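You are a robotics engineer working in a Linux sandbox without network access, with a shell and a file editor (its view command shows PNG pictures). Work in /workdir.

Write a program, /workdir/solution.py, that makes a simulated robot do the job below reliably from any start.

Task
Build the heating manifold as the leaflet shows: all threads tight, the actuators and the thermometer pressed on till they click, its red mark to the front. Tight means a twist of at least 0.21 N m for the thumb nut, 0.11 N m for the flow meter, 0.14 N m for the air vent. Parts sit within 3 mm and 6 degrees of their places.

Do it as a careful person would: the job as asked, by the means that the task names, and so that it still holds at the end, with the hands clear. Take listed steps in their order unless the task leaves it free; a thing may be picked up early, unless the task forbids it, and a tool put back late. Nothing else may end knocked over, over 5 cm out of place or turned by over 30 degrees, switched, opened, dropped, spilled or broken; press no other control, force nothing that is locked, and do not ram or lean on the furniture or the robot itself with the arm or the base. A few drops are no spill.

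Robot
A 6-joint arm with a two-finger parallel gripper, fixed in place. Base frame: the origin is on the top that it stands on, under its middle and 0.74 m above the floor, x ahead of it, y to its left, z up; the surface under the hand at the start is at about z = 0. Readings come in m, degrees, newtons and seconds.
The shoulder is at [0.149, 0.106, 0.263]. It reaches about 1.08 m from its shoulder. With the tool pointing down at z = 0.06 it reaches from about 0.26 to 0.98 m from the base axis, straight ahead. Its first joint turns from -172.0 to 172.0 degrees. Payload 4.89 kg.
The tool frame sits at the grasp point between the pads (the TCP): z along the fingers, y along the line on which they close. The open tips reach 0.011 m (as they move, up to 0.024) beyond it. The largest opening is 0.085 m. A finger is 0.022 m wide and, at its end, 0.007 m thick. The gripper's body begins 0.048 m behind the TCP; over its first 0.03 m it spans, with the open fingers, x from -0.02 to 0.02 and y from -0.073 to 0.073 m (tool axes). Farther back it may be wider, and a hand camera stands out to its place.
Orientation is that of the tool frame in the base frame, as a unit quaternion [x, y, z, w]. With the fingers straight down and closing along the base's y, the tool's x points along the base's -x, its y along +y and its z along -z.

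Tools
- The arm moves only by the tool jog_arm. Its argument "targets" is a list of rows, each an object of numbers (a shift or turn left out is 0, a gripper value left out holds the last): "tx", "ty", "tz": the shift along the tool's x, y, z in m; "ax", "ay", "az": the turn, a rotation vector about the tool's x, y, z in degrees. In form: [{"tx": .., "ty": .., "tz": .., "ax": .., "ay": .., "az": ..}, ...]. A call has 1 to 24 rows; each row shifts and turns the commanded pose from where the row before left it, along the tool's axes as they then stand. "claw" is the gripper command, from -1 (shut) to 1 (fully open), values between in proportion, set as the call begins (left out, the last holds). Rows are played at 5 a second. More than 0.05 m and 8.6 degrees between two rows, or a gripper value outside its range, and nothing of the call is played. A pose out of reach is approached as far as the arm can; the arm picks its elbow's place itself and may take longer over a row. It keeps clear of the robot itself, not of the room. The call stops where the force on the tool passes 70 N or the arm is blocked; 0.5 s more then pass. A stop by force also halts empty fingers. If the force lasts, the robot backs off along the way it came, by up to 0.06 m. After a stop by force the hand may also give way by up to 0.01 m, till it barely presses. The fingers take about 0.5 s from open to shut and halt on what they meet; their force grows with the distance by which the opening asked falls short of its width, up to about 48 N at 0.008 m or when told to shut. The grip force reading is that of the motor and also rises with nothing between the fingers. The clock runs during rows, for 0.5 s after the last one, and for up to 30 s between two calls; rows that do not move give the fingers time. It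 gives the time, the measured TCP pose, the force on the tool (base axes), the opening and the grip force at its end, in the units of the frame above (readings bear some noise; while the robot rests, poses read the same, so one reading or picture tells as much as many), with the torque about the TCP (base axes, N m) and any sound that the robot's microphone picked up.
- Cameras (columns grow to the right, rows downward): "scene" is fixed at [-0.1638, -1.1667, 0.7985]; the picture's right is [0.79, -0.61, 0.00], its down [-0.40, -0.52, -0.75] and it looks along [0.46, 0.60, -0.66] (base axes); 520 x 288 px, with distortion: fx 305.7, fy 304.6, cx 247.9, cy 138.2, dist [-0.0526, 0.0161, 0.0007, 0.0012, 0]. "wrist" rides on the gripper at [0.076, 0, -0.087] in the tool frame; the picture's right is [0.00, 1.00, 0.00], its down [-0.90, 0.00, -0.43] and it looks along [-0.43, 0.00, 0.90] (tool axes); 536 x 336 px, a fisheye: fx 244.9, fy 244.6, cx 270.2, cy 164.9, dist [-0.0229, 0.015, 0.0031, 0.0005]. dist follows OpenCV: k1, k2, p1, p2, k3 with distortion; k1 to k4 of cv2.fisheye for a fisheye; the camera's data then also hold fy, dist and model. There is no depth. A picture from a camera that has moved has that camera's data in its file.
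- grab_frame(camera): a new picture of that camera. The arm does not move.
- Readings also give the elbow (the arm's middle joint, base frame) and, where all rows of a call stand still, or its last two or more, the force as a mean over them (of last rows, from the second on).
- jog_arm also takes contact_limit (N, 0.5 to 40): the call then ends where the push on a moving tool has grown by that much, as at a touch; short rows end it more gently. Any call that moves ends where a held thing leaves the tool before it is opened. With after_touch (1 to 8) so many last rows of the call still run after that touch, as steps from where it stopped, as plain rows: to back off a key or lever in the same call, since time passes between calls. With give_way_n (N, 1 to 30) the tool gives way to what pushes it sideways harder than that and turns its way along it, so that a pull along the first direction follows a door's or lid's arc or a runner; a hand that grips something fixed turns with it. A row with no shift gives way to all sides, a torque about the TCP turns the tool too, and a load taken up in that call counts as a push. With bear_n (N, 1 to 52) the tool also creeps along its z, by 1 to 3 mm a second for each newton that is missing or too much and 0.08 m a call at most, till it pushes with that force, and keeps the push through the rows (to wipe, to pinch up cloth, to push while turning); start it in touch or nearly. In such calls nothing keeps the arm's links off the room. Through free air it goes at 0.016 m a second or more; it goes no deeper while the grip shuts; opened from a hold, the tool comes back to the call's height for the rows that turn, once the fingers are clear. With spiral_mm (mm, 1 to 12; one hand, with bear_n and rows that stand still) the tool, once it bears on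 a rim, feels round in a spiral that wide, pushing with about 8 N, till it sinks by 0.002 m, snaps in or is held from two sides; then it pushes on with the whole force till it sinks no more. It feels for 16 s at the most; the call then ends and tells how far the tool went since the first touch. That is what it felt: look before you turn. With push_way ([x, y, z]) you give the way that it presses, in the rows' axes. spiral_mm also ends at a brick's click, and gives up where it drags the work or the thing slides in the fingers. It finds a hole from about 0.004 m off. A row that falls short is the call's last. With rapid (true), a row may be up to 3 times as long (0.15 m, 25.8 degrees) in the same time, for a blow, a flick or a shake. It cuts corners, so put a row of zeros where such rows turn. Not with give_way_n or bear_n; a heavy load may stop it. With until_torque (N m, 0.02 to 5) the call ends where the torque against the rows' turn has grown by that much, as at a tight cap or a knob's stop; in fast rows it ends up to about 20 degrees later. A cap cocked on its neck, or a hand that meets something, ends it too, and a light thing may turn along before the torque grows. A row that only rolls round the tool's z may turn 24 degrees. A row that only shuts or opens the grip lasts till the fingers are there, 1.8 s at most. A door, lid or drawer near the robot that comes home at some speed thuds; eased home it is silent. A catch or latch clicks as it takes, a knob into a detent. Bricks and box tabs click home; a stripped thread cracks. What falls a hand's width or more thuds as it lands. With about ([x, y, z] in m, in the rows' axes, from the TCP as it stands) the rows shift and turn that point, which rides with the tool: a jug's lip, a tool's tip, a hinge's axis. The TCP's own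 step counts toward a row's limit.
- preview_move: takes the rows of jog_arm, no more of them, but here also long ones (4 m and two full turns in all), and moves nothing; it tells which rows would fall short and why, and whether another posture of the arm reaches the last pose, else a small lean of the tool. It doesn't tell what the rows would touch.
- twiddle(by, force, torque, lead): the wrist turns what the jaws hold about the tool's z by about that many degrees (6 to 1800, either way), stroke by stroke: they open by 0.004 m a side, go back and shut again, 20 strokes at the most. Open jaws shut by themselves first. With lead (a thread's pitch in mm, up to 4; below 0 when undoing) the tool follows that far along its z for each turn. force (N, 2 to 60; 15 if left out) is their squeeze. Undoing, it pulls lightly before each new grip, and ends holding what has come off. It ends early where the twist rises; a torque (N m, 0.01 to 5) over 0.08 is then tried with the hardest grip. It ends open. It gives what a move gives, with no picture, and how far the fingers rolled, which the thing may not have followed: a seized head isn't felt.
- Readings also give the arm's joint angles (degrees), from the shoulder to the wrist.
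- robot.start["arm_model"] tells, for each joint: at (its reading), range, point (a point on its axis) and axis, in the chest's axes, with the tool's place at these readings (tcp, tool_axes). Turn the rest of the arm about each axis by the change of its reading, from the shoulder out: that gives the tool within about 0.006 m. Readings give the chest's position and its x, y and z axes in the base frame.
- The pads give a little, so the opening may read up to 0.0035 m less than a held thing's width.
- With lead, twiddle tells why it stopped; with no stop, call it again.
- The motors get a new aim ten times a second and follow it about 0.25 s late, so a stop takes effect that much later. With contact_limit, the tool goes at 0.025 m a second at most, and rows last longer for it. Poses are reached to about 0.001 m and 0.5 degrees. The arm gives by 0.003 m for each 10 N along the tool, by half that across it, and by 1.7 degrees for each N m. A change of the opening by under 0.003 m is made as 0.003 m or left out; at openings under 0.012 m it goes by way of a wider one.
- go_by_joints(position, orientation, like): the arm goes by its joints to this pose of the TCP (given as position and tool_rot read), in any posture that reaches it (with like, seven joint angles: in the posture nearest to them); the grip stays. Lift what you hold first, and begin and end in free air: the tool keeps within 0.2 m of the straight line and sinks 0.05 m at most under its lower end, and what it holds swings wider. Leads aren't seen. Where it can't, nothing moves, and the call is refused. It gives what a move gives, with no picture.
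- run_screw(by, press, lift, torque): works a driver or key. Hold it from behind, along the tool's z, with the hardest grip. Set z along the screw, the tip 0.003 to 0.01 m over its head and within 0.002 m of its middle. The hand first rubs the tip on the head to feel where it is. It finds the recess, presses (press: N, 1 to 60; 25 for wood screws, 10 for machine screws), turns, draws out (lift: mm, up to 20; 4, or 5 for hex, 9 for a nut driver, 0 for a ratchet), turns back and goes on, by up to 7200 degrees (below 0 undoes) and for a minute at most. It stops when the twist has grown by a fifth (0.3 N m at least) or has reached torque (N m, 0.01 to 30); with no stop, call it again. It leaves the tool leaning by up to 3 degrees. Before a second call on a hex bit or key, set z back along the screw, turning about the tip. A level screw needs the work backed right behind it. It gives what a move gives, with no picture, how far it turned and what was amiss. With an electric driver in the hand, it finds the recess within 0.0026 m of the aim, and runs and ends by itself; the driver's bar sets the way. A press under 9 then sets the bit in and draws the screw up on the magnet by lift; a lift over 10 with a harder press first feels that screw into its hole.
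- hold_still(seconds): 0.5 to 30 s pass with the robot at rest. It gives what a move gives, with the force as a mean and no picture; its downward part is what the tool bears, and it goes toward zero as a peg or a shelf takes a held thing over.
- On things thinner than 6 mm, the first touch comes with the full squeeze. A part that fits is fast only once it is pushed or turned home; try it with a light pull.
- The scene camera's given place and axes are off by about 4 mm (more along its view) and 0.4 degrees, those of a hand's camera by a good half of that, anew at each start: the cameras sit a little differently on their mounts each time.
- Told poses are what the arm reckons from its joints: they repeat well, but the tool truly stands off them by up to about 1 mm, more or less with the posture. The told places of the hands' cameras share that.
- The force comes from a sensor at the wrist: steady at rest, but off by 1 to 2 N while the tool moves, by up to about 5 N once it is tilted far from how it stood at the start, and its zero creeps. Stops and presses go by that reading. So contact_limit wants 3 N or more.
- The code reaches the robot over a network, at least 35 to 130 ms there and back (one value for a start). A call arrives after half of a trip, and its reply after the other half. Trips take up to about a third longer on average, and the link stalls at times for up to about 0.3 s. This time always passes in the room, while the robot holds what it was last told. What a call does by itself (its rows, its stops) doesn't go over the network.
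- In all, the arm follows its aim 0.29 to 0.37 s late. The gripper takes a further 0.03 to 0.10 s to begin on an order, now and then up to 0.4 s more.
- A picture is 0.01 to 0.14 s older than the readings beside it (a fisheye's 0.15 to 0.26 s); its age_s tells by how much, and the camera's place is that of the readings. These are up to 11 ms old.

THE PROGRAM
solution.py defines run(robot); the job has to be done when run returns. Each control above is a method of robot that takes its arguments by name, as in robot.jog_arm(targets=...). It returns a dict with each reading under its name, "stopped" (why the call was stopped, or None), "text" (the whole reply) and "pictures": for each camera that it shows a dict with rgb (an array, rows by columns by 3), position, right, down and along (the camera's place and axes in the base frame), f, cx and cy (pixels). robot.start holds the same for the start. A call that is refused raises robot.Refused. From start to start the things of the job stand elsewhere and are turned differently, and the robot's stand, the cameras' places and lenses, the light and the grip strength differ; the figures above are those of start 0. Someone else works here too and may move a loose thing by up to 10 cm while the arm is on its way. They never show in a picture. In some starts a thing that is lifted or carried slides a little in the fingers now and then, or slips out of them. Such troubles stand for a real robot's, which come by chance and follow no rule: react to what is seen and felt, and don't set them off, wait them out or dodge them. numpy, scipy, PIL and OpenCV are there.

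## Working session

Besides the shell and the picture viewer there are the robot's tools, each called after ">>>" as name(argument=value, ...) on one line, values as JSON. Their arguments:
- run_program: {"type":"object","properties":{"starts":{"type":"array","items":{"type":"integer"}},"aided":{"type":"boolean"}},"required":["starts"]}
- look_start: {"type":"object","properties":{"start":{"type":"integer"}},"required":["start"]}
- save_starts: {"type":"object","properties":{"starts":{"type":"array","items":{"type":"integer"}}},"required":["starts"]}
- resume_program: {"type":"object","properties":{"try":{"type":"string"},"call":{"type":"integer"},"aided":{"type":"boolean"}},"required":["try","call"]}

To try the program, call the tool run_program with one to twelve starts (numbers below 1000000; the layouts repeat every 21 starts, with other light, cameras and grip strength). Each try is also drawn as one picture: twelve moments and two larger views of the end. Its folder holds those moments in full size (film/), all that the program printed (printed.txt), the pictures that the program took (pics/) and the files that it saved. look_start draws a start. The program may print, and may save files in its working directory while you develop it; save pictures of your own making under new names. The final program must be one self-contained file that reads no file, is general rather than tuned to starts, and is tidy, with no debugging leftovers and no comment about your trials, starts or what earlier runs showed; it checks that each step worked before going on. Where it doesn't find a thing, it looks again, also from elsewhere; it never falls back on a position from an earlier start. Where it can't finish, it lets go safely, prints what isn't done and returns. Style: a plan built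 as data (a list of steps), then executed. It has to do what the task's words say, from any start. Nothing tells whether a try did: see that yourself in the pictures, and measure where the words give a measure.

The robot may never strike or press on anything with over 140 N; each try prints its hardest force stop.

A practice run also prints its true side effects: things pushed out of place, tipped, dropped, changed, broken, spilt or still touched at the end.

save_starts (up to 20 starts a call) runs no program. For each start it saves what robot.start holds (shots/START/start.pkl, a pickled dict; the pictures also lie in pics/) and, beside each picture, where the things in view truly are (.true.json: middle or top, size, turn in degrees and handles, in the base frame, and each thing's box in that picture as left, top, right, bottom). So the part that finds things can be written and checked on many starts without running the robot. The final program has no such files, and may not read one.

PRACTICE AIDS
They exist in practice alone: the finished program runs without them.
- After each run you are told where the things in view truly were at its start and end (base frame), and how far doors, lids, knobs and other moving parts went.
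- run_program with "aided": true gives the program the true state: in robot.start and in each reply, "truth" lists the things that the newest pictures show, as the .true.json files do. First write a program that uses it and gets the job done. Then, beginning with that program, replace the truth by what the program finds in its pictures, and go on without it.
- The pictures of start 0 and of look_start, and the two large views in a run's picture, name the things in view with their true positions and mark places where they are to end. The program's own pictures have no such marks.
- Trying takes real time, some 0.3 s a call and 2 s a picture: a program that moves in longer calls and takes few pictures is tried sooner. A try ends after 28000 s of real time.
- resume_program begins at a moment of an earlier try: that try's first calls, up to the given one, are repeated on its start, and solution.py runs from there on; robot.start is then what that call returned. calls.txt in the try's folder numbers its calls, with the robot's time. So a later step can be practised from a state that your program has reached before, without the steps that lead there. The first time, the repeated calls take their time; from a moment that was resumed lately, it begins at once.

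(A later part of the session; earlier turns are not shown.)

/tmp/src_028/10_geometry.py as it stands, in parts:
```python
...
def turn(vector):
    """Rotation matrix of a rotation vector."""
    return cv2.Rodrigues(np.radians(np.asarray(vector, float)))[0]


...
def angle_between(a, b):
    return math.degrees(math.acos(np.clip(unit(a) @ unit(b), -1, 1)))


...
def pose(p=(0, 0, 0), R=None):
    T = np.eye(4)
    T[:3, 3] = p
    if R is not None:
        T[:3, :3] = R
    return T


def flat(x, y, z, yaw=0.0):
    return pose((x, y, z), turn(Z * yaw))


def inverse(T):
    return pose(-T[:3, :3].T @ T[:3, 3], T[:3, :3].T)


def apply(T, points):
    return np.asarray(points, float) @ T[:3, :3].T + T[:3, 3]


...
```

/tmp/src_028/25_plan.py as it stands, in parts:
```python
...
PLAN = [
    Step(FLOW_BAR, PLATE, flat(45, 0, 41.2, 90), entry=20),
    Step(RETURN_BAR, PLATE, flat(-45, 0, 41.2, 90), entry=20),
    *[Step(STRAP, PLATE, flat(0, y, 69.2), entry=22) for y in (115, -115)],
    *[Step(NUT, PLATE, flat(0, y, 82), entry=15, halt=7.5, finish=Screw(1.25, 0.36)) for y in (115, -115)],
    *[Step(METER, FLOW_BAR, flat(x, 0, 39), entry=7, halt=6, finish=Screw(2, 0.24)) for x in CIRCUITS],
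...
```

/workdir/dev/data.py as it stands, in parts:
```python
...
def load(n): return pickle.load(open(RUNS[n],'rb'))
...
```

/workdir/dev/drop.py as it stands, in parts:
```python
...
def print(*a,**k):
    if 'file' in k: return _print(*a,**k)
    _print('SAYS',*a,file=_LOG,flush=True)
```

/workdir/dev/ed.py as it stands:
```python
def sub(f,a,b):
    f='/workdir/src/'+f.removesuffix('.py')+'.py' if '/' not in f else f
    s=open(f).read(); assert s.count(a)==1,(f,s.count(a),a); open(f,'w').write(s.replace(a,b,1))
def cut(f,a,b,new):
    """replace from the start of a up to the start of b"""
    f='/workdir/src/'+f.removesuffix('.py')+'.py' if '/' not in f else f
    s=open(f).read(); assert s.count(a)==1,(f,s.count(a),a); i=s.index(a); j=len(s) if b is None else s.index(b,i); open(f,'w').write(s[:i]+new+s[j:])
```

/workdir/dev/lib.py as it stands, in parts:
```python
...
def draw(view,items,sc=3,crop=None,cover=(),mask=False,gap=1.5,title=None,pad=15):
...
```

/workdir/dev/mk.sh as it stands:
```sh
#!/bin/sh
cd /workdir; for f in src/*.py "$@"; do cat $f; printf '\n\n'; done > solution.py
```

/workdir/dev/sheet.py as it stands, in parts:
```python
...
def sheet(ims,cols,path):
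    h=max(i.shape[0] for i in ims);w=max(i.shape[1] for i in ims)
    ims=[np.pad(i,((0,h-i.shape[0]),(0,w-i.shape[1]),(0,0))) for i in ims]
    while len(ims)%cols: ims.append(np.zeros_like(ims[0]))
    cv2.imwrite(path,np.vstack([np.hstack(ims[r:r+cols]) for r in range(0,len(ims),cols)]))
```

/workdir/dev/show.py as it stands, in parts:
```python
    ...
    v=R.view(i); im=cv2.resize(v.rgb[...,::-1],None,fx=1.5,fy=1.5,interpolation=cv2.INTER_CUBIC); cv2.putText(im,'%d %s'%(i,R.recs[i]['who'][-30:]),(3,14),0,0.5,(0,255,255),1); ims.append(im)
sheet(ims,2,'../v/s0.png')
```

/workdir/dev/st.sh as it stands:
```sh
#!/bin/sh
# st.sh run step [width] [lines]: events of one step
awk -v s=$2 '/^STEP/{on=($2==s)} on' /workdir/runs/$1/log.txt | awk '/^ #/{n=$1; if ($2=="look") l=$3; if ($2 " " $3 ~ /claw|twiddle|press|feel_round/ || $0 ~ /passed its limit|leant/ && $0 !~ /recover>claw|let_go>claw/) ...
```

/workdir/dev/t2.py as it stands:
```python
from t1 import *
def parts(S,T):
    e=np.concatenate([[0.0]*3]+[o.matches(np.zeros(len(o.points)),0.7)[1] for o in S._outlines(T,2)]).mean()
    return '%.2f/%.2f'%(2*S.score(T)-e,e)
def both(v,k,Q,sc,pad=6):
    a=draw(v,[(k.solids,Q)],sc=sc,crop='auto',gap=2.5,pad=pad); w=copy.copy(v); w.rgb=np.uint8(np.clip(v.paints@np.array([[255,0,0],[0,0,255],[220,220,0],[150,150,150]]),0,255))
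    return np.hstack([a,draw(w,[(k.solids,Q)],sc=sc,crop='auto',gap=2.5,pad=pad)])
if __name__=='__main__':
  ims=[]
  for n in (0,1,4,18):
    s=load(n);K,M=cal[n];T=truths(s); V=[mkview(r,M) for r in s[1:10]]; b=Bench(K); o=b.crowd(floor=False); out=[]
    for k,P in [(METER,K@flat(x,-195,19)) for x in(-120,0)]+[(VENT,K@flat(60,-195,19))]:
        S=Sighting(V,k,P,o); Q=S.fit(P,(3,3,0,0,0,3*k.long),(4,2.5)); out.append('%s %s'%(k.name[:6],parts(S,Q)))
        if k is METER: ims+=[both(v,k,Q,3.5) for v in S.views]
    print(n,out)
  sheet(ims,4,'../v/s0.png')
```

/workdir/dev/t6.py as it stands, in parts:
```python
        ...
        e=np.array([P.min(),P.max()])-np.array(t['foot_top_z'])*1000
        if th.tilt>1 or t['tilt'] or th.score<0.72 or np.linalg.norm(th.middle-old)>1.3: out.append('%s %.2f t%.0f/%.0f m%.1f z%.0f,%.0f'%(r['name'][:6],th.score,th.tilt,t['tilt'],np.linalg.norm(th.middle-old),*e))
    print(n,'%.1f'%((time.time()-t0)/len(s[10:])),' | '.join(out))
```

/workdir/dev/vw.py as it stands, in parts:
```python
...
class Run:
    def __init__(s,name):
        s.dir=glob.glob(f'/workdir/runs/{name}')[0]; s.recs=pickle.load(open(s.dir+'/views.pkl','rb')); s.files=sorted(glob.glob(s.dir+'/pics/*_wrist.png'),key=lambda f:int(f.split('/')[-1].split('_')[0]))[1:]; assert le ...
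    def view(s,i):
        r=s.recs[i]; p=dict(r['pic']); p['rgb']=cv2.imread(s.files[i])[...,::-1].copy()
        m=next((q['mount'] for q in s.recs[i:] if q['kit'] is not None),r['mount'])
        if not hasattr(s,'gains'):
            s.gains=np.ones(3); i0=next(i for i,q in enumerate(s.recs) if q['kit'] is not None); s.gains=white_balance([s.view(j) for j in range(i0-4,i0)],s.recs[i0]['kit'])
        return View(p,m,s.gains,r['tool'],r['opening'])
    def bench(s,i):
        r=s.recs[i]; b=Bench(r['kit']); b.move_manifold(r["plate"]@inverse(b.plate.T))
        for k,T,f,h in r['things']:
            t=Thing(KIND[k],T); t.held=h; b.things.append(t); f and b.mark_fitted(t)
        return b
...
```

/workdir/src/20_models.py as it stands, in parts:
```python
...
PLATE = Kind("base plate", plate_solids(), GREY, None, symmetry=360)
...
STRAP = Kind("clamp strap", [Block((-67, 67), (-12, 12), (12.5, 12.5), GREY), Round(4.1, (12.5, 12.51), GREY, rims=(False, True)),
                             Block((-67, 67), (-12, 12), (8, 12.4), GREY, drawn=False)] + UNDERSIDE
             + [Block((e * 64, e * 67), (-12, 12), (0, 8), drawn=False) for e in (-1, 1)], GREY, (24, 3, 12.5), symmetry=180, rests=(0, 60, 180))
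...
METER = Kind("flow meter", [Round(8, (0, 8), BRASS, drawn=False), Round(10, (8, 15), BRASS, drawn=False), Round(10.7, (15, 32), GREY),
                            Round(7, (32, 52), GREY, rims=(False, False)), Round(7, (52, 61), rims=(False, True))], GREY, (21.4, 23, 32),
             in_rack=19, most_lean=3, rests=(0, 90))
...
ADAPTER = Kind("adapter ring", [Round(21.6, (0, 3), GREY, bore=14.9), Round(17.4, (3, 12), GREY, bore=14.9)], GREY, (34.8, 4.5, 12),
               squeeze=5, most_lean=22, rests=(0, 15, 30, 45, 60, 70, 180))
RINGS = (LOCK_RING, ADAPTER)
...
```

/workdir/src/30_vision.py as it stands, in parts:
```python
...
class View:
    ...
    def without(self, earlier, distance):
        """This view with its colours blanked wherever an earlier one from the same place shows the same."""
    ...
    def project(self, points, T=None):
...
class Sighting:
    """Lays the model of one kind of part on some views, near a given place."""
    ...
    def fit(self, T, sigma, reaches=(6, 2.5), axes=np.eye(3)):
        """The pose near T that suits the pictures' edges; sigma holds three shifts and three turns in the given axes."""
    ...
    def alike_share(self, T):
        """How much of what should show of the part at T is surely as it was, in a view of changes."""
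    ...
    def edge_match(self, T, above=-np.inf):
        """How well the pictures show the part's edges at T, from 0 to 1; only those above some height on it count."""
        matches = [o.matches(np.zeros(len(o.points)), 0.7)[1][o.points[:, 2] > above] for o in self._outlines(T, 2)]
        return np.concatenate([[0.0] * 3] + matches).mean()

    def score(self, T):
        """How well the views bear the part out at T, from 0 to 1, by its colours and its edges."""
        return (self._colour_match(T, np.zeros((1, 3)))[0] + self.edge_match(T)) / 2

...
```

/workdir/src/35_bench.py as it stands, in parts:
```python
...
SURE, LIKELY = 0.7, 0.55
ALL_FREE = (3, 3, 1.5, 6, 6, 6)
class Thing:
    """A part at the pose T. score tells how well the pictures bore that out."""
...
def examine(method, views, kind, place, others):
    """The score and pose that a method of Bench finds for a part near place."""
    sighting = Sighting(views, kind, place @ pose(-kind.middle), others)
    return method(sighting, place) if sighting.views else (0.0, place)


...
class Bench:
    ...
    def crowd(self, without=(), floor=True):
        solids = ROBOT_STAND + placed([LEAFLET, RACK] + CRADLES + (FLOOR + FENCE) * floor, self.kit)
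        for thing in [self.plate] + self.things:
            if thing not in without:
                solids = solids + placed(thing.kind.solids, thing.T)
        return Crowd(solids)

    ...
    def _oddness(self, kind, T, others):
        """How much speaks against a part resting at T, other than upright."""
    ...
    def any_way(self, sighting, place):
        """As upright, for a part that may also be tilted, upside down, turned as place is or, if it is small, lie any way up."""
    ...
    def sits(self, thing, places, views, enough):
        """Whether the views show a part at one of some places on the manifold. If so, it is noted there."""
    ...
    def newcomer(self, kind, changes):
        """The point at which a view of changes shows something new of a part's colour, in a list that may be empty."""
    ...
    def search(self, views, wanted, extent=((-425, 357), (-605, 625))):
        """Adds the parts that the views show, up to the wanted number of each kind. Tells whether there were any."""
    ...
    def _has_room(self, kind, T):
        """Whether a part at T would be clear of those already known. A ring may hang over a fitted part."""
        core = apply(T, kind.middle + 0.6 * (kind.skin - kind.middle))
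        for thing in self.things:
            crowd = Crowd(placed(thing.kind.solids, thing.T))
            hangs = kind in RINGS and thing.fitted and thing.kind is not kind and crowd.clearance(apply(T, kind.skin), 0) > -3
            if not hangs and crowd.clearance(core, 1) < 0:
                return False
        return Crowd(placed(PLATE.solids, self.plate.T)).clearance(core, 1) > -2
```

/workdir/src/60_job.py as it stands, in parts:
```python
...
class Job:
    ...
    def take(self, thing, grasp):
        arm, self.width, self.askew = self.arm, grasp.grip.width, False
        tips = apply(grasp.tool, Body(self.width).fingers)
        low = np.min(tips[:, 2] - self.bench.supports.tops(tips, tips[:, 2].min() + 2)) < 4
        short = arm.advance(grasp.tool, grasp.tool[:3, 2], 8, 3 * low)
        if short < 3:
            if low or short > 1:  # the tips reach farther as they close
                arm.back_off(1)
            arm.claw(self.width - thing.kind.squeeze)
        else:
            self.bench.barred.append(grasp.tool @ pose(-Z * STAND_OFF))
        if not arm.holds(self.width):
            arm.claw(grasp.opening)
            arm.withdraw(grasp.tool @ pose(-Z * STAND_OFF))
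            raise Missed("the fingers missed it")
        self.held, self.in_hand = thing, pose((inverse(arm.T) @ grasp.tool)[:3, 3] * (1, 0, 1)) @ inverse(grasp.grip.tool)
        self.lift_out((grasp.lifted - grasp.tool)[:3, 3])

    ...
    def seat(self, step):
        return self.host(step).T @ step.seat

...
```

```bash
cd /workdir/dev; python - <<'E'
from ed import *
sub('35_bench','A ring may hang over a fitted part."""','A ring or a strap may straddle a fitted part."""')
sub('35_bench',"hangs = kind in RINGS and thing.fitted","straddles = kind in (*RINGS, STRAP) and thing.fitted")
sub('35_bench',"if not hangs and","if not straddles and")
E
./mk.sh; cat t19.py; cat > e.py <<'E'
from vw import *
R=Run('030_start76'); ims=[]
for vs in ([58,59],[60],[60,61],[61,62],[62,63]):
    V=[R.view(i) for i in vs]; b=R.bench(60); th=[t for t in b.things if t.kind is STRAP and not t.fitted][0]; o=b.crowd(without=[th],floor=False)
    S=Sighting(V,STRAP,th.T,o); s,T=b.any_way(S,th.T@pose(STRAP.middle)); out='%s %.2f t%.0f'%(vs,s,angle_between(T[:3,2],Z)); ims+=[draw(V[-1],[(STRAP.solids,T)],sc=2.5,crop='auto',title=out)]
    for z in (10.25,6.25):
        Q=S.fit(T@pose(Z*2*z,turn(X*180)),ALL_FREE,(5,3,2)); Q=S.fit(Q,ALL_FREE,(3,2)); out+=' | %.2f-%.2f e%.2f/%.2f t%.0f'%(S.score(Q),b._oddness(STRAP,Q,o),S.edge_match(Q),S.edge_match(T),angle_between(Q[:3,2],Z)); ims+=[draw(V[-1],[(STRAP.solids,Q)],sc=2.5,crop='auto')]
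    print(out)
sheet(ims,3,'../v/s0.png')
R=Run('030_start78'); b=R.bench(61); th=Thing(STRAP,np.eye(4)); print(b.sits(th,[b.plate.T@PLAN[3].seat],[R.view(60),R.view(61)],LIKELY),th.score)
E
python e.py
```

```text
from vw import *
import glob
for d in sorted(glob.glob('/workdir/runs/'+sys.argv[1])):
    R=Run(d.split('/')[-1]); out=[]
    for i,r in enumerate(R.recs):
        if r['step'] in (2,3) and r['who']=='fetch>approach' or d.endswith('026_start51') and i in (29,30,37):
            b=R.bench(i); c=[t for t in r['truth'] if t['name']=='clamp strap']
            th=R.target(i,b) if 'fetch' in r['who'] else R.target(i+1+(i==29),R.bench(i+1+(i==29)))
            if not c: continue
            t=min(c,key=lambda t:np.linalg.norm(np.array(t['centre'])*1000-th.middle))
            if np.linalg.norm(np.array(t['centre'])*1000-th.middle)>20: continue
            s=Sighting([R.view(i)],STRAP,th.T,b.crowd(without=[x for x in b.things if x.kind is STRAP and not x.fitted],floor=False)); sc=[]
            for F in (np.eye(3),turn(X*180)):
                T=s.align(b._laid(s,th.T[:3,:3]@F,th.middle),12)[1]
                T=s.settle(b.resting(STRAP,T),(3,3,0,0,0,5),6); T=s.fit(b.resting(STRAP,T),(3,3,0,0,0,5),(2.5,)); sc.append(s.score(T))
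            out.append('t%d %.2f%+.2f'%(t['tilt'],sc[0],sc[1]-sc[0]))
    print(d[-11:],' | '.join(out),flush=True)
[58, 59] 0.68 t169 | 0.70-0.10 e0.54/0.52 t12 | 0.70-0.10 e0.54/0.52 t12
[60] 0.71 t17 | 0.73-0.03 e0.58/0.59 t171 | 0.69-0.01 e0.51/0.59 t172
[60, 61] 0.67 t170 | 0.69-0.09 e0.52/0.50 t11 | 0.54-0.08 e0.36/0.50 t19
[61, 62] 0.68 t170 | 0.68-0.09 e0.54/0.55 t12 | 0.62-0.11 e0.45/0.55 t17
[62, 63] 0.69 t171 | 0.69-0.08 e0.53/0.55 t10 | 0.70-0.06 e0.55/0.55 t7
True 0.799288995728189
```

View /workdir/v/s0.png

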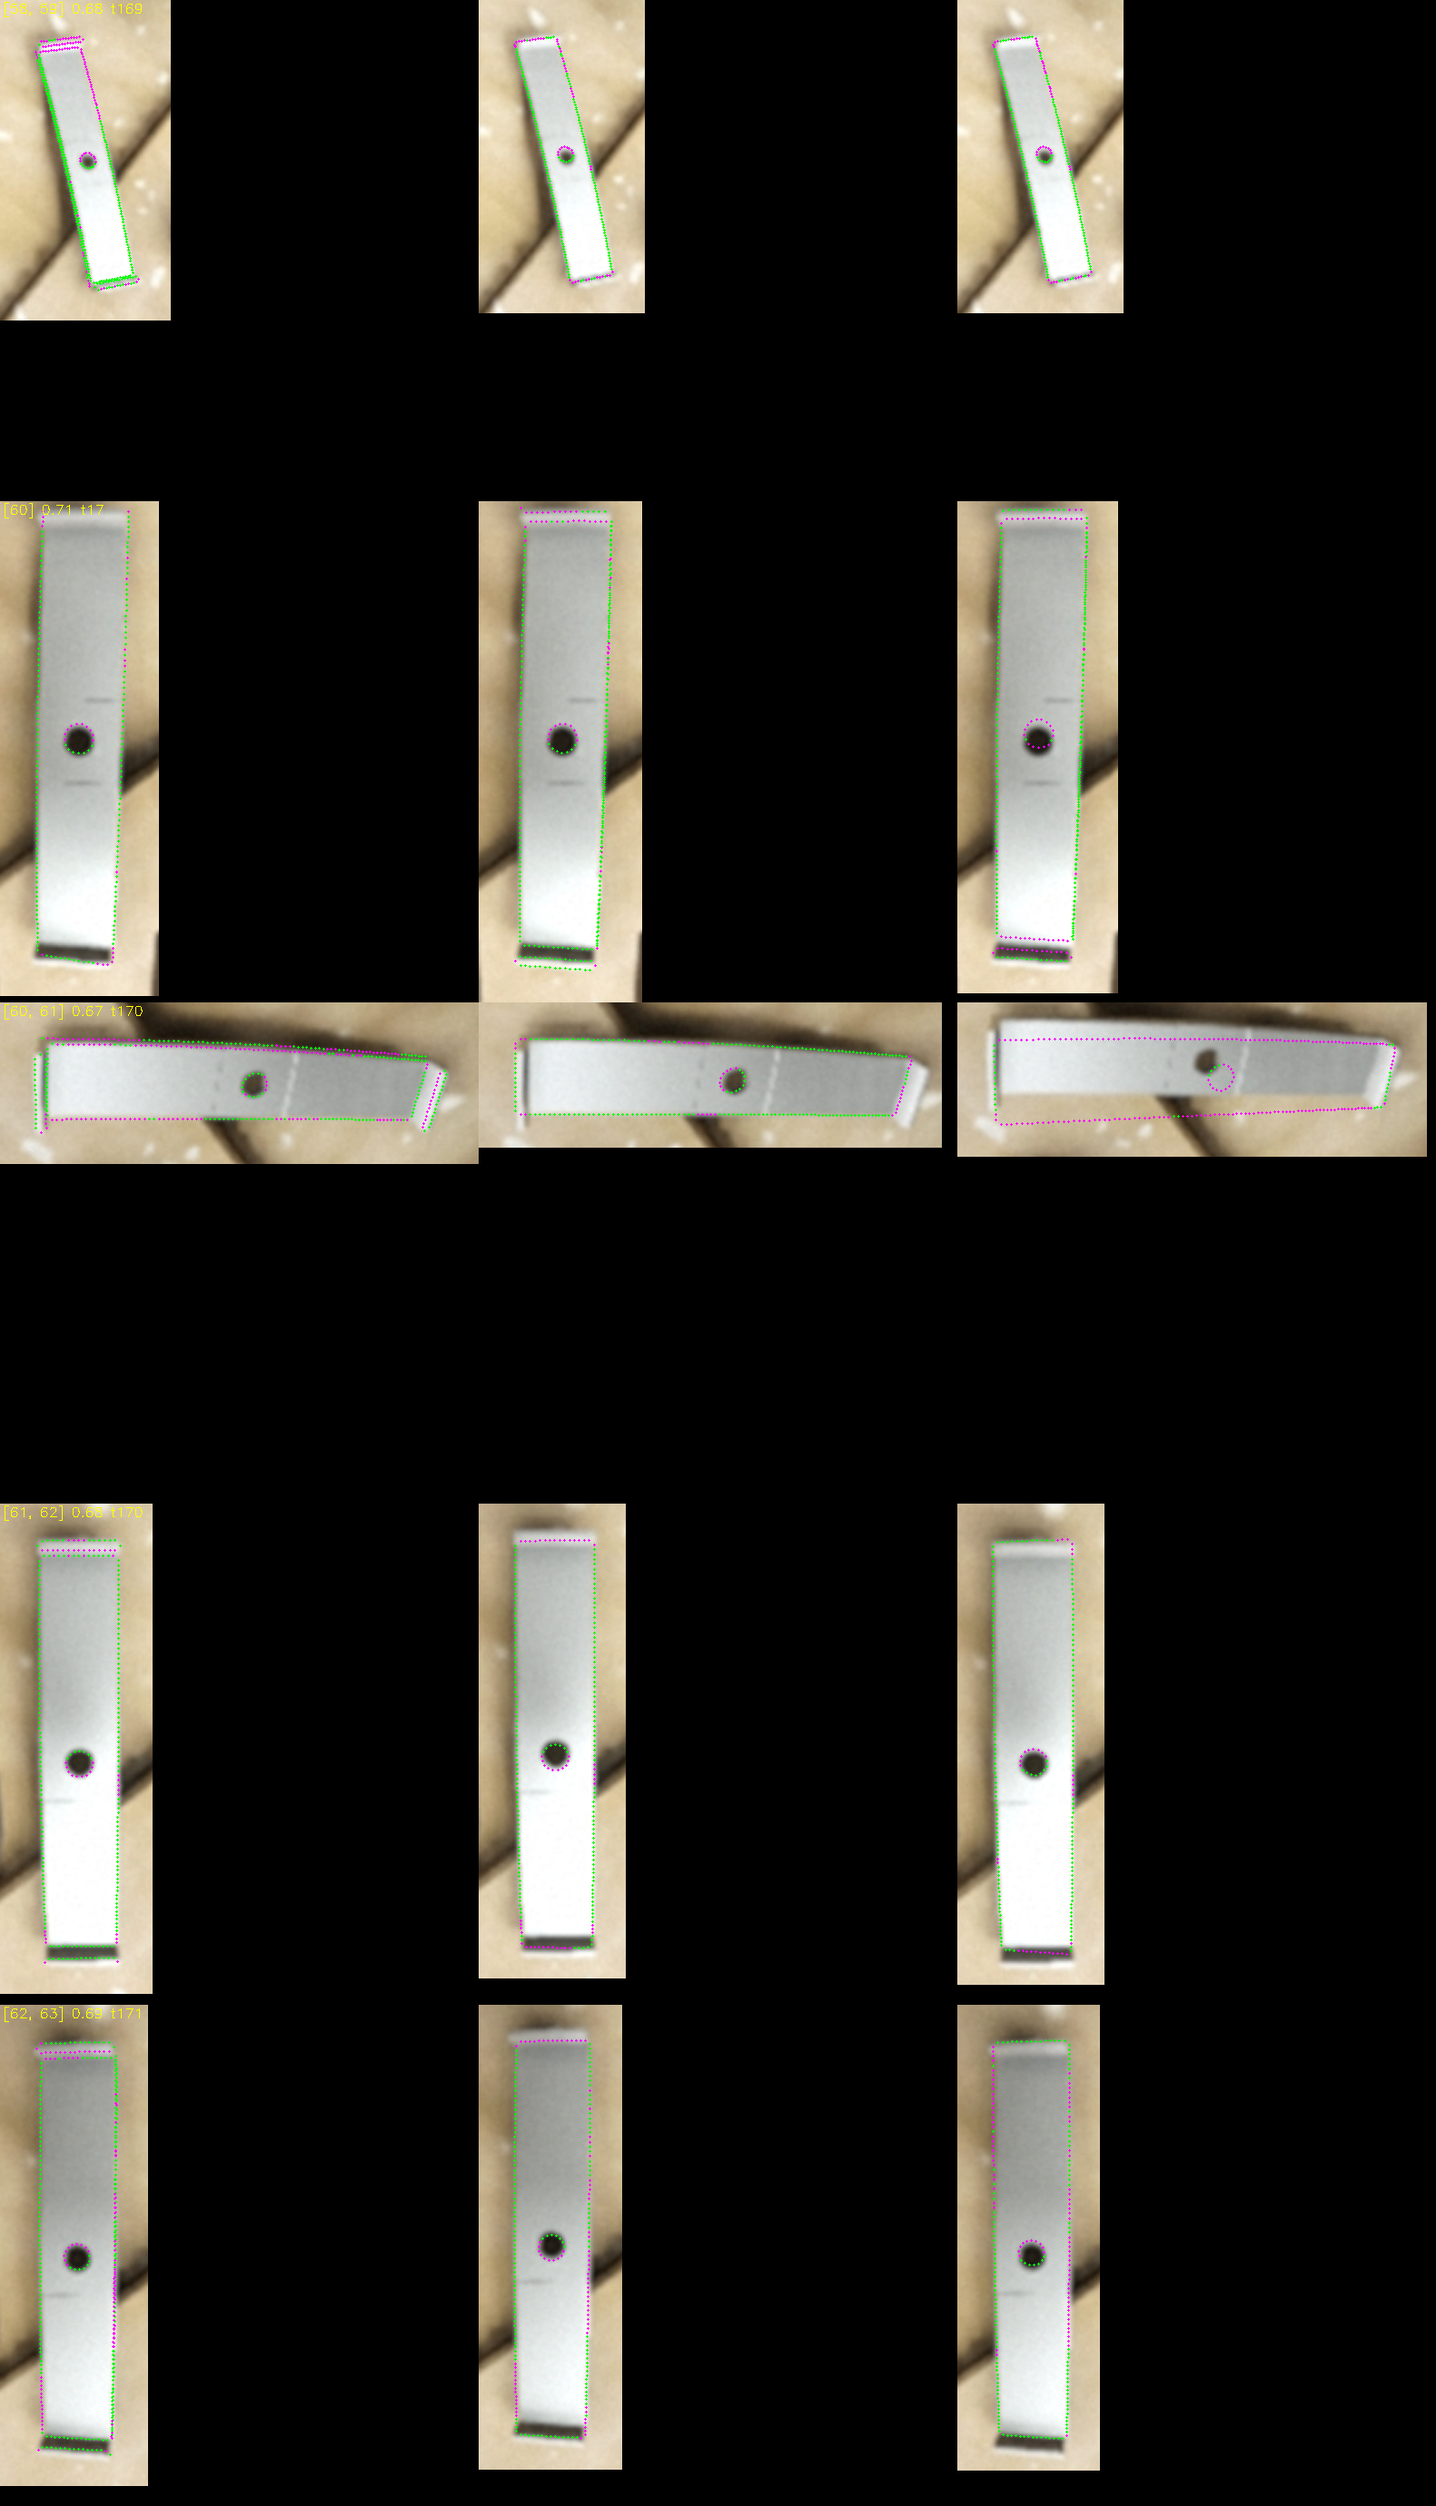

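```bash
cd /workdir/dev; cat > e.py <<'E'
from vw import *
import re,collections
res=collections.defaultdict(list)
for d in sorted(glob.glob('/workdir/runs/02[5-9]_*')+glob.glob('/workdir/runs/030_*')):
    if not os.path.exists(d+'/views.pkl'): continue
    recs=pickle.load(open(d+'/views.pkl','rb')); L=open(d+'/log.txt').read().split('\n'); st=None; last=None
    for l in L:
        if l.startswith('STEP'): st=int(l.split()[1]); h=None
        m=re.match(r' #\d+ look (\d+) insert$',l)
        if m: v=int(m[1])
        m=re.match(r'  hold (\[.*?\])',l)
        if m: h=np.array(eval(m[1]))
        m=re.match(r' #\d+ t\d+ (\S+) (\[.*?\])',l)
        if m:
            if last and last[0].startswith('insert') and ('feel' in last[0]) and (not m[1].startswith('insert') or 'withdraw' in m[1]) and st<20 and h is not None:
                s=PLAN[st]; z=last[1][2]+recs[v]['tool'][2,:3]@h; res[s.kind.name].append((round(z-s.seat[2,3]-s.halt-(41.2 if s.host is not PLATE else 0),1),d[-11:].replace('start','')))
            last=(m[1],eval(m[2]))
for k,v in res.items():
    v.sort(); print(k,len(v),[x[0] for x in v[:3]],'med',v[len(v)//2][0],[(float(a),b) for a,b in v[-7:]])
E
python e.py 2>&1 | sed 's/np.float64//g'
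```

```text
flow bar 48 [(0.1), (0.3), (0.5)] med 0.9 [(1.7, '025_38'), (1.9, '029_66'), (2.0, '025_24'), (2.0, '025_28'), (2.3, '026_47'), (2.7, '028_54'), (2.8, '029_72')]
return bar 47 [(-2.4), (0.1), (0.3)] med 0.9 [(1.7, '030_79'), (1.9, '025_38'), (2.0, '028_58'), (2.0, '029_72'), (2.1, '029_66'), (2.2, '026_42'), (2.8, '029_67')]
clamp strap 88 [(-1.0), (-0.9), (-0.7)] med 0.5 [(3.9, '030_76'), (3.9, '030_76'), (8.0, '026_51'), (12.7, '026_43'), (12.7, '026_43'), (12.7, '026_43'), (13.6, '026_43')]
thumb nut 84 [(-2.0), (-1.4), (-0.9)] med 0.1 [(0.8, '025_30'), (0.9, '029_65'), (1.0, '026_47'), (1.4, '026_42'), (1.6, '026_44'), (2.4, '029_67'), (12.1, '029_63')]
flow meter 135 [(-1.5), (-1.4), (-1.3)] med -0.7 [(15.5, '029_72'), (15.6, '029_72'), (15.6, '029_72'), (15.7, '029_72'), (15.8, '029_72'), (15.9, '029_72'), (16.9, '026_44')]
lock ring 114 [(-1.5), (-1.5), (-0.9)] med 0.6 [(1.3, '025_39'), (1.3, '029_67'), (1.4, '025_18'), (1.8, '025_18'), (2.0, '028_52'), (2.0, '029_60'), (2.3, '025_38')]
air vent 41 [(-1.4), (-0.9), (-0.7)] med -0.3 [(0.1, '025_28'), (0.2, '026_42'), (0.4, '025_30'), (0.4, '029_66'), (0.8, '028_52'), (13.9, '028_52'), (14.0, '025_39')]
thermometer 39 [(-15.7), (-7.2), (-7.1)] med -6.1 [(-2.0, '025_28'), (-2.0, '025_34'), (-1.9, '026_42'), (-1.9, '028_58'), (-1.9, '029_63'), (-1.7, '025_24'), (16.0, '026_47')]
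adapter ring 102 [(-2.3), (-0.1), (0.0)] med 0.6 [(1.7, '025_30'), (1.8, '029_65'), (2.0, '028_58'), (2.2, '028_52'), (2.4, '028_52'), (2.6, '028_52'), (3.4, '028_54')]
valve actuator 87 [(-1.4), (-1.3), (-1.3)] med -0.5 [(0.5, '025_25'), (0.5, '029_70'), (0.7, '026_48'), (0.7, '030_76'), (0.8, '030_76'), (1.3, '025_24'), (2.1, '030_73')]
```

```bash
cd /workdir/dev; cat >> e.py <<'E'
print([x[0] for x in res['clamp strap'][-20:]])
E
python e.py 2>&1 | sed 's/np.float64//g' | tail -1; ./st.sh 030_start77 16 150 40; ./st.sh 030_start78 8 150 40;  ./st.sh 030_start80 8 150 40
```

```text
[(1.3), (1.4), (1.5), (1.6), (1.6), (1.7), (1.7), (1.9), (2.5), (2.5), (2.6), (2.8), (3.4), (3.9), (3.9), (8.0), (12.7), (12.7), (12.7), (13.6)]
STEP 16 adapter ring cpu 242
 v145 r 0.66 [82,51,36] true-est [-128.3,-27.4,48.2] tilt 106/0
 v146 r 0.61 [82,46,36] true-est [-128.4,-21.9,48.2] tilt 105/0
 v147 r 0.55 [82,46,36] true-est [-128.4,-21.9,48.2] tilt 105/0
 v149 r 0.62 [82,44,35] true-est [-128.4,-20,48.9] tilt 111/0
 v150 r 0.59 [82,55,35] true-est [-127.9,-31.1,49.2] tilt 107/0
 #861 t2019 take>claw [90.9,54.7,54.6] r-62 l13 F [0,1,-1] w38.5/0 
 #862 t2020 take>claw [90.9,54.7,54.6] r-62 l13 F [0,1,-1] w57.3/0 
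!! the fingers missed it
 v151 r 0.61 [82,51,36] true-est [-128.4,-26.9,48] tilt 104/0
 v152 r 0.62 [82,51,35] true-est [-128.6,-26.8,48.8] tilt 104/0
 v153 r 0.64 [83,51,36] true-est [-129,-26.9,48] tilt 105/0
 #875 t2040 take>claw [92.6,50.8,55.2] r-61 l15 F [-1,0,-1] w38.5/0 
 #876 t2042 take>claw [92.6,50.8,55.1] r-61 l15 F [-1,0,-1] w57.3/0 
!! the fingers missed it
 v158 search 5 missing [] valve 0.80 [-99,-411,37] t0 | valve 0.70 [-1,-400,37] t0 | valve 0.66 [89,-399,37] t0 | adapte 0.58 [127,-435,18] t0
 v159 r 0.03 [127,-435,18] true-est [-175,409.5,66.1] tilt 0/0
 v161 r 0.10 [127,-435,18] true-est [-175,409.5,66.1] tilt 0/0
 newcomer []
 v164 search 3 missing ['adapter ring'] 
 bare
!! it isn't where it was
 v169 search 5 missing ['adapter ring'] 
 v175 search 11 missing [] adapte 0.77 [-86,27,22] t0
 v176 r 0.70 [-85,27,22] true-est [-1,-1.1,0.1] tilt 0/0
 #952 t2151 take>claw [-88.2,26.8,45.3] r91 l6 F [-1,0,0] w35.2/26 
 took lean 6 cost 6 in hand [-0.3,0,29.4]
!! there is no clear way
!! there is no clear way
!! there is no clear way
!! there is no clear way
FAILED 16 the adapter ring could not be fitted
 #958 t2164 stand_clear>let_go>claw [-88.2,26.8,45] r91 l6 F [-1,1,0] w43.2/0 
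STEP 8 flow meter cpu 176
 v94 r 0.00 [-120,-108,22] true-est [148.8,-59.8,0.7] tilt 96/92
 v96 r 0.00 [-120,-108,22] true-est [148.8,-59.8,0.7] tilt 96/92
 newcomer []
 v99 search 3 missing ['flow meter'] 
 bare
!! it isn't where it was
 v104 search 5 missing [] flow m 0.59 [28,-168,22] t93
 v105 r 0.58 [28,-167,25] true-est [1.1,-1.4,-1.8] tilt 95/92
 v106 r 0.58 [28,-168,22] true-est [1.3,0.1,0.8] tilt 93/92
!! there is none that the hand can get at
 v107 r 0.64 [27,-169,24] true-est [2.2,0.5,-0.6] tilt 93/92
 v108 r 0.65 [27,-169,23] true-est [1.4,0.3,0.6] tilt 92/92
!! there is none that the hand can get at
 v113 search 5 missing ['clamp strap'] valve 0.86 [-90,-400,37] t0 | thermo 0.80 [120,-195,28] t0 | valve 0.80 [89,-399,37] t0 | lock r 0.79 [-2,-260,
 v119 search 11 missing ['clamp strap'] valve 0.86 [-90,-400,37] t0 | thermo 0.80 [120,-195,28] t0 | valve 0.80 [89,-399,37] t0 | lock r 0.79 [-2,-260
 v120 r 0.54 [28,-167,24] true-est [0.4,-1.5,-0.4] tilt 95/92
 v121 r 0.64 [28,-169,22] true-est [0.8,0.2,1.5] tilt 93/92
!! there is none that the hand can get at
 v122 r 0.67 [27,-168,23] true-est [1.7,0.1,0.3] tilt 92/92
 v123 r 0.73 [28,-168,22] true-est [1.3,0.1,0.7] tilt 92/92
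!! there is none that the hand can get at
 v128 search 5 missing ['clamp strap'] valve 0.86 [-90,-399,37] t0 | thermo 0.83 [120,-194,28] t0 | lock r 0.79 [-1,-260,23] t0 | valve 0.77 [89,-399,
 v134 search 11 missing ['clamp strap'] valve 0.86 [-90,-399,37] t0 | thermo 0.83 [120,-194,28] t0 | lock r 0.79 [-1,-260,23] t0 | valve 0.77 [89,-399
 v135 r 0.55 [-87,-103,44] true-est [115.6,-65.4,-21.3] tilt 41/92
 v137 r 0.51 [-87,-103,44] true-est [115.6,-65.4,-21.3] tilt 41/92
 newcomer []
 v140 search 3 missing ['flow meter'] 
 bare
!! it isn't where it was
 v145 search 5 missing [] flow m 0.59 [28,-168,25] t102
 v146 r 0.63 [29,-168,22] true-est [0.3,0,0.7] tilt 91/92
 v147 r 0.63 [28,-168,22] true-est [0.7,-0.2,1.4] tilt 91/92
!! there is none that the hand can get at
FAILED 8 the flow meter could not be fitted
SAYS cpu 336
STEP 8 flow meter cpu 69
 v81 r 0.51 [82,-131,46] true-est [4.1,3.6,-18.7] tilt 15/92
 v83 r 0.63 [81,-132,47] true-est [5.6,4.3,-20.3] tilt 19/92
 v84 r 0.56 [77,-138,64] true-est [9.1,10.3,-36.8] tilt 28/92
 v85 r 0.51 [77,-138,64] true-est [9.1,10.3,-36.8] tilt 28/92
 v87 r 0.50 [77,-138,64] true-est [9.1,10.3,-36.8] tilt 28/92
 newcomer []
 v90 search 3 missing ['flow meter'] 
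 bare
!! it isn't where it was
 v95 search 5 missing ['flow meter'] 
 v101 search 11 missing ['flow meter'] 
!! it is nowhere to be seen
 v106 search 5 missing ['flow meter'] 
 v112 search 11 missing ['flow meter'] 
!! it is nowhere to be seen
 v117 search 5 missing ['flow meter'] lock r 0.83 [-200,-101,11] t0 | valve 0.83 [-90,-399,37] t0 | adapte 0.82 [80,-329,18] t0 | air ve 0.82 [60,-195
 v123 search 11 missing ['flow meter'] lock r 0.83 [-200,-101,11] t0 | valve 0.83 [-90,-399,37] t0 | adapte 0.82 [80,-329,18] t0 | air ve 0.82 [60,-19
 v128 search 5 missing ['flow meter'] 
 v134 search 11 missing ['flow meter'] 
!! it is nowhere to be seen
 v139 search 5 missing ['flow meter'] 
 v145 search 11 missing ['flow meter'] 
!! it is nowhere to be seen
 v150 search 5 missing ['flow meter'] lock r 0.84 [-199,-101,11] t0 | air ve 0.83 [60,-195,48] t0 | adapte 0.82 [80,-329,18] t0 | valve 0.81 [-90,-399
 v156 search 11 missing ['flow meter'] lock r 0.84 [-199,-101,11] t0 | air ve 0.83 [60,-195,48] t0 | adapte 0.82 [80,-329,18] t0 | valve 0.81 [-90,-39
 v161 search 5 missing ['flow meter'] 
 v167 search 11 missing ['flow meter'] 
!! it is nowhere to be seen
 v172 search 5 missing ['flow meter'] 
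 v178 search 11 missing ['flow meter'] 
!! it is nowhere to be seen
FAILED 8 the flow meter could not be fitted
```

```bash
cd /workdir/dev; for a in "030_start77 15" "030_start77 14" "030_start78 7" "030_start78 6" "030_start80 7" "030_start80 6"; do ./st.sh $a 170 60 | grep -E "STEP|DROP|search|newcomer|!!" | head -12; done
```

```text
STEP 15 adapter ring cpu 236
!! it slipped out of the fingers
 newcomer []
 v138 search 3 missing [] adapte 0.56 [82,59,32] t109 | adapte 0.59 [-154,-211,27] t28
STEP 14 adapter ring cpu 225
DROPPED adapter ring 25 27 [-47,24,142]
!! dropped
 newcomer [[44,94,106]]
 v130 search 3 missing [] adapte 0.75 [-16,-324,18] t0 | adapte 0.69 [-157,-316,18] t0 | adapte 0.56 [82,59,32] t109
STEP 7 flow meter cpu 173
DROPPED flow meter 21 24 [70,-25,152]
!! dropped
 newcomer [[140,-27,12]]
 v89 search 3 missing [] flow m 0.57 [-120,-108,22] t96 | flow m 0.72 [123,-24,42] t0
STEP 6 flow meter cpu 165
DROPPED flow meter 8 27 [3,-185,146]
!! dropped
 newcomer [[33,-175,12]]
 v81 search 3 missing [] flow m 0.85 [0,-195,50] t0 | flow m 0.84 [-59,-195,50] t0 | flow m 0.57 [-120,-108,22] t96
STEP 7 flow meter cpu 67
STEP 6 flow meter cpu 61
DROPPED flow meter 14 27 [124,-174,147]
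!! dropped
 newcomer [[93,-128,16]]
 v72 search 3 missing [] flow m 0.84 [0,-195,50] t0 | flow m 0.81 [-60,-195,50] t0 | flow m 0.63 [82,-131,46] t15
```

```bash
cd /workdir/dev; cat > e.py <<'E'
from vw import *
g=examine.__globals__; ex=examine; ims=[]
for name,i,kind,tr in (('030_start77',128,ADAPTER,(-86,26,22)),('030_start78',79,METER,(28,-168,23)),('030_start80',70,METER,(86,-128,27))):
    R=Run(name); prev=max(k for k in range(i) if R.recs[k]['who']=='confirm>changes'); b=R.bench(i+1); ch=[R.view(i).without(R.view(prev),280)]; V=[R.view(i+1),R.view(i+2)]
    def e2(m,v,k,p,o):
        s,T=ex(m,v,k,p,o); K=inverse(b.kit)
        if s>0.45 or np.linalg.norm(apply(K,p[:3,3])-tr)<35: print('  ',m.__name__,np.round(apply(K,p[:3,3])),'-> %.2f'%s,np.round(apply(K@T,k.middle)),'t%.0f'%(angle_between(T[:3,2],Z)),b._has_room(k,T),'alike %.2f'%Sighting(ch,k,T,o).alike_share(T) if Sighting(ch,k,T,o).views else '')
        return s,T
    g['examine']=e2
    x,y=apply(inverse(b.kit),b.newcomer(kind,ch)[0])[:2]
    print(name); b.search(ch+V,{kind:3},((x-200,x+200),(y-200,y+200)))
    print(' truth'); e2(b.any_way,ch+V,kind,b.kit@flat(*tr,0),b.crowd(floor=False))
    for v in ch+V:
        im=v.rgb[...,::-1].copy()
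        if v.of_changes: im[v.changed==0]//=2
        cv2.circle(im,tuple(np.round(v.project(apply(b.kit,tr))).astype(int)),30,(0,255,0),1); ims.append(im)
sheet(ims,3,'../v/s0.png')
E
python e.py
```

```text
030_start77
   upright [ 84. -66.   8.] -> 0.51 [ 73. -70.  22.] t0 True alike 0.05
   upright [80. 70. 20.] -> 0.49 [73. 51. 22.] t0 True alike 0.04
   upright [-32.  50.  70.] -> 0.48 [-13.  38.  93.] t0 True alike 0.22
   upright [-32. -10.   8.] -> 0.48 [-32.  -9.  22.] t0 False alike 0.05
   upright [-56. 122.  70.] -> 0.46 [-52. 112.  88.] t0 True alike 0.38
   upright [-32. -58.   8.] -> 0.51 [-33. -70.  22.] t0 False alike 0.00
   any_way [ 84. -66.   8.] -> 0.52 [ 72. -68.  39.] t87 True alike 0.03
   any_way [80. 70. 20.] -> 0.52 [71. 59. 38.] t87 True alike 0.01
   any_way [-36.  62.   8.] -> 0.49 [-33.  60.  48.] t49 False alike 0.05
   any_way [64. 58. 70.] -> 0.56 [82. 59. 32.] t109 True alike 0.01
   any_way [-64. 150.  20.] -> 0.52 [-56. 124.  64.] t82 False alike 0.07
   any_way [-32.  50.  70.] -> 0.52 [-15.  54.  34.] t119 True alike 0.00
   any_way [  44. -106.   95.] -> 0.50 [  41. -105.  101.] t90 True alike 0.07
 truth
   any_way [-86.  26.  22.] -> 0.64 [-86.  27.  22.] t0 True alike 0.07
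030_start78
   upright [  33. -163.   45.] -> 0.00 [  46. -167.   42.] t0 True alike 0.30
   upright [  21. -135.   95.] -> 0.49 [   9. -124.  120.] t0 True alike 0.35
   any_way [  33. -163.   45.] -> 0.54 [  31. -167.   33.] t62 True alike 0.09
   any_way [  21. -135.   95.] -> 0.50 [  22. -120.   87.] t94 False alike 0.78
   any_way [ -11. -143.   70.] -> 0.50 [ -15. -144.   72.] t25 True alike 0.30
   any_way [-143. -123.    8.] -> 0.57 [-120. -108.   22.] t96 True 
   any_way [-103. -123.   45.] -> 0.49 [ -97. -116.   43.] t25 True 
   any_way [  69. -375.   45.] -> 0.49 [  79. -390.   43.] t26 False alike 0.55
 truth
   any_way [  28. -168.   23.] -> 0.50 [  33. -170.   30.] t70 True alike 0.12
030_start80
   upright [  85. -124.   45.] -> 0.63 [  83. -134.   46.] t0 True alike 0.19
   any_way [  85. -124.   45.] -> 0.63 [  83. -134.   46.] t0 True alike 0.19
   any_way [  69. -104.   95.] -> 0.51 [  53. -106.  109.] t47 True alike 0.44
   any_way [  83. -134.   47.] -> 0.69 [  83. -128.   36.] t117 True alike 0.06
 truth
   any_way [  86. -128.   27.] -> 0.47 [  67. -110.   92.] t110 True alike 0.23
```

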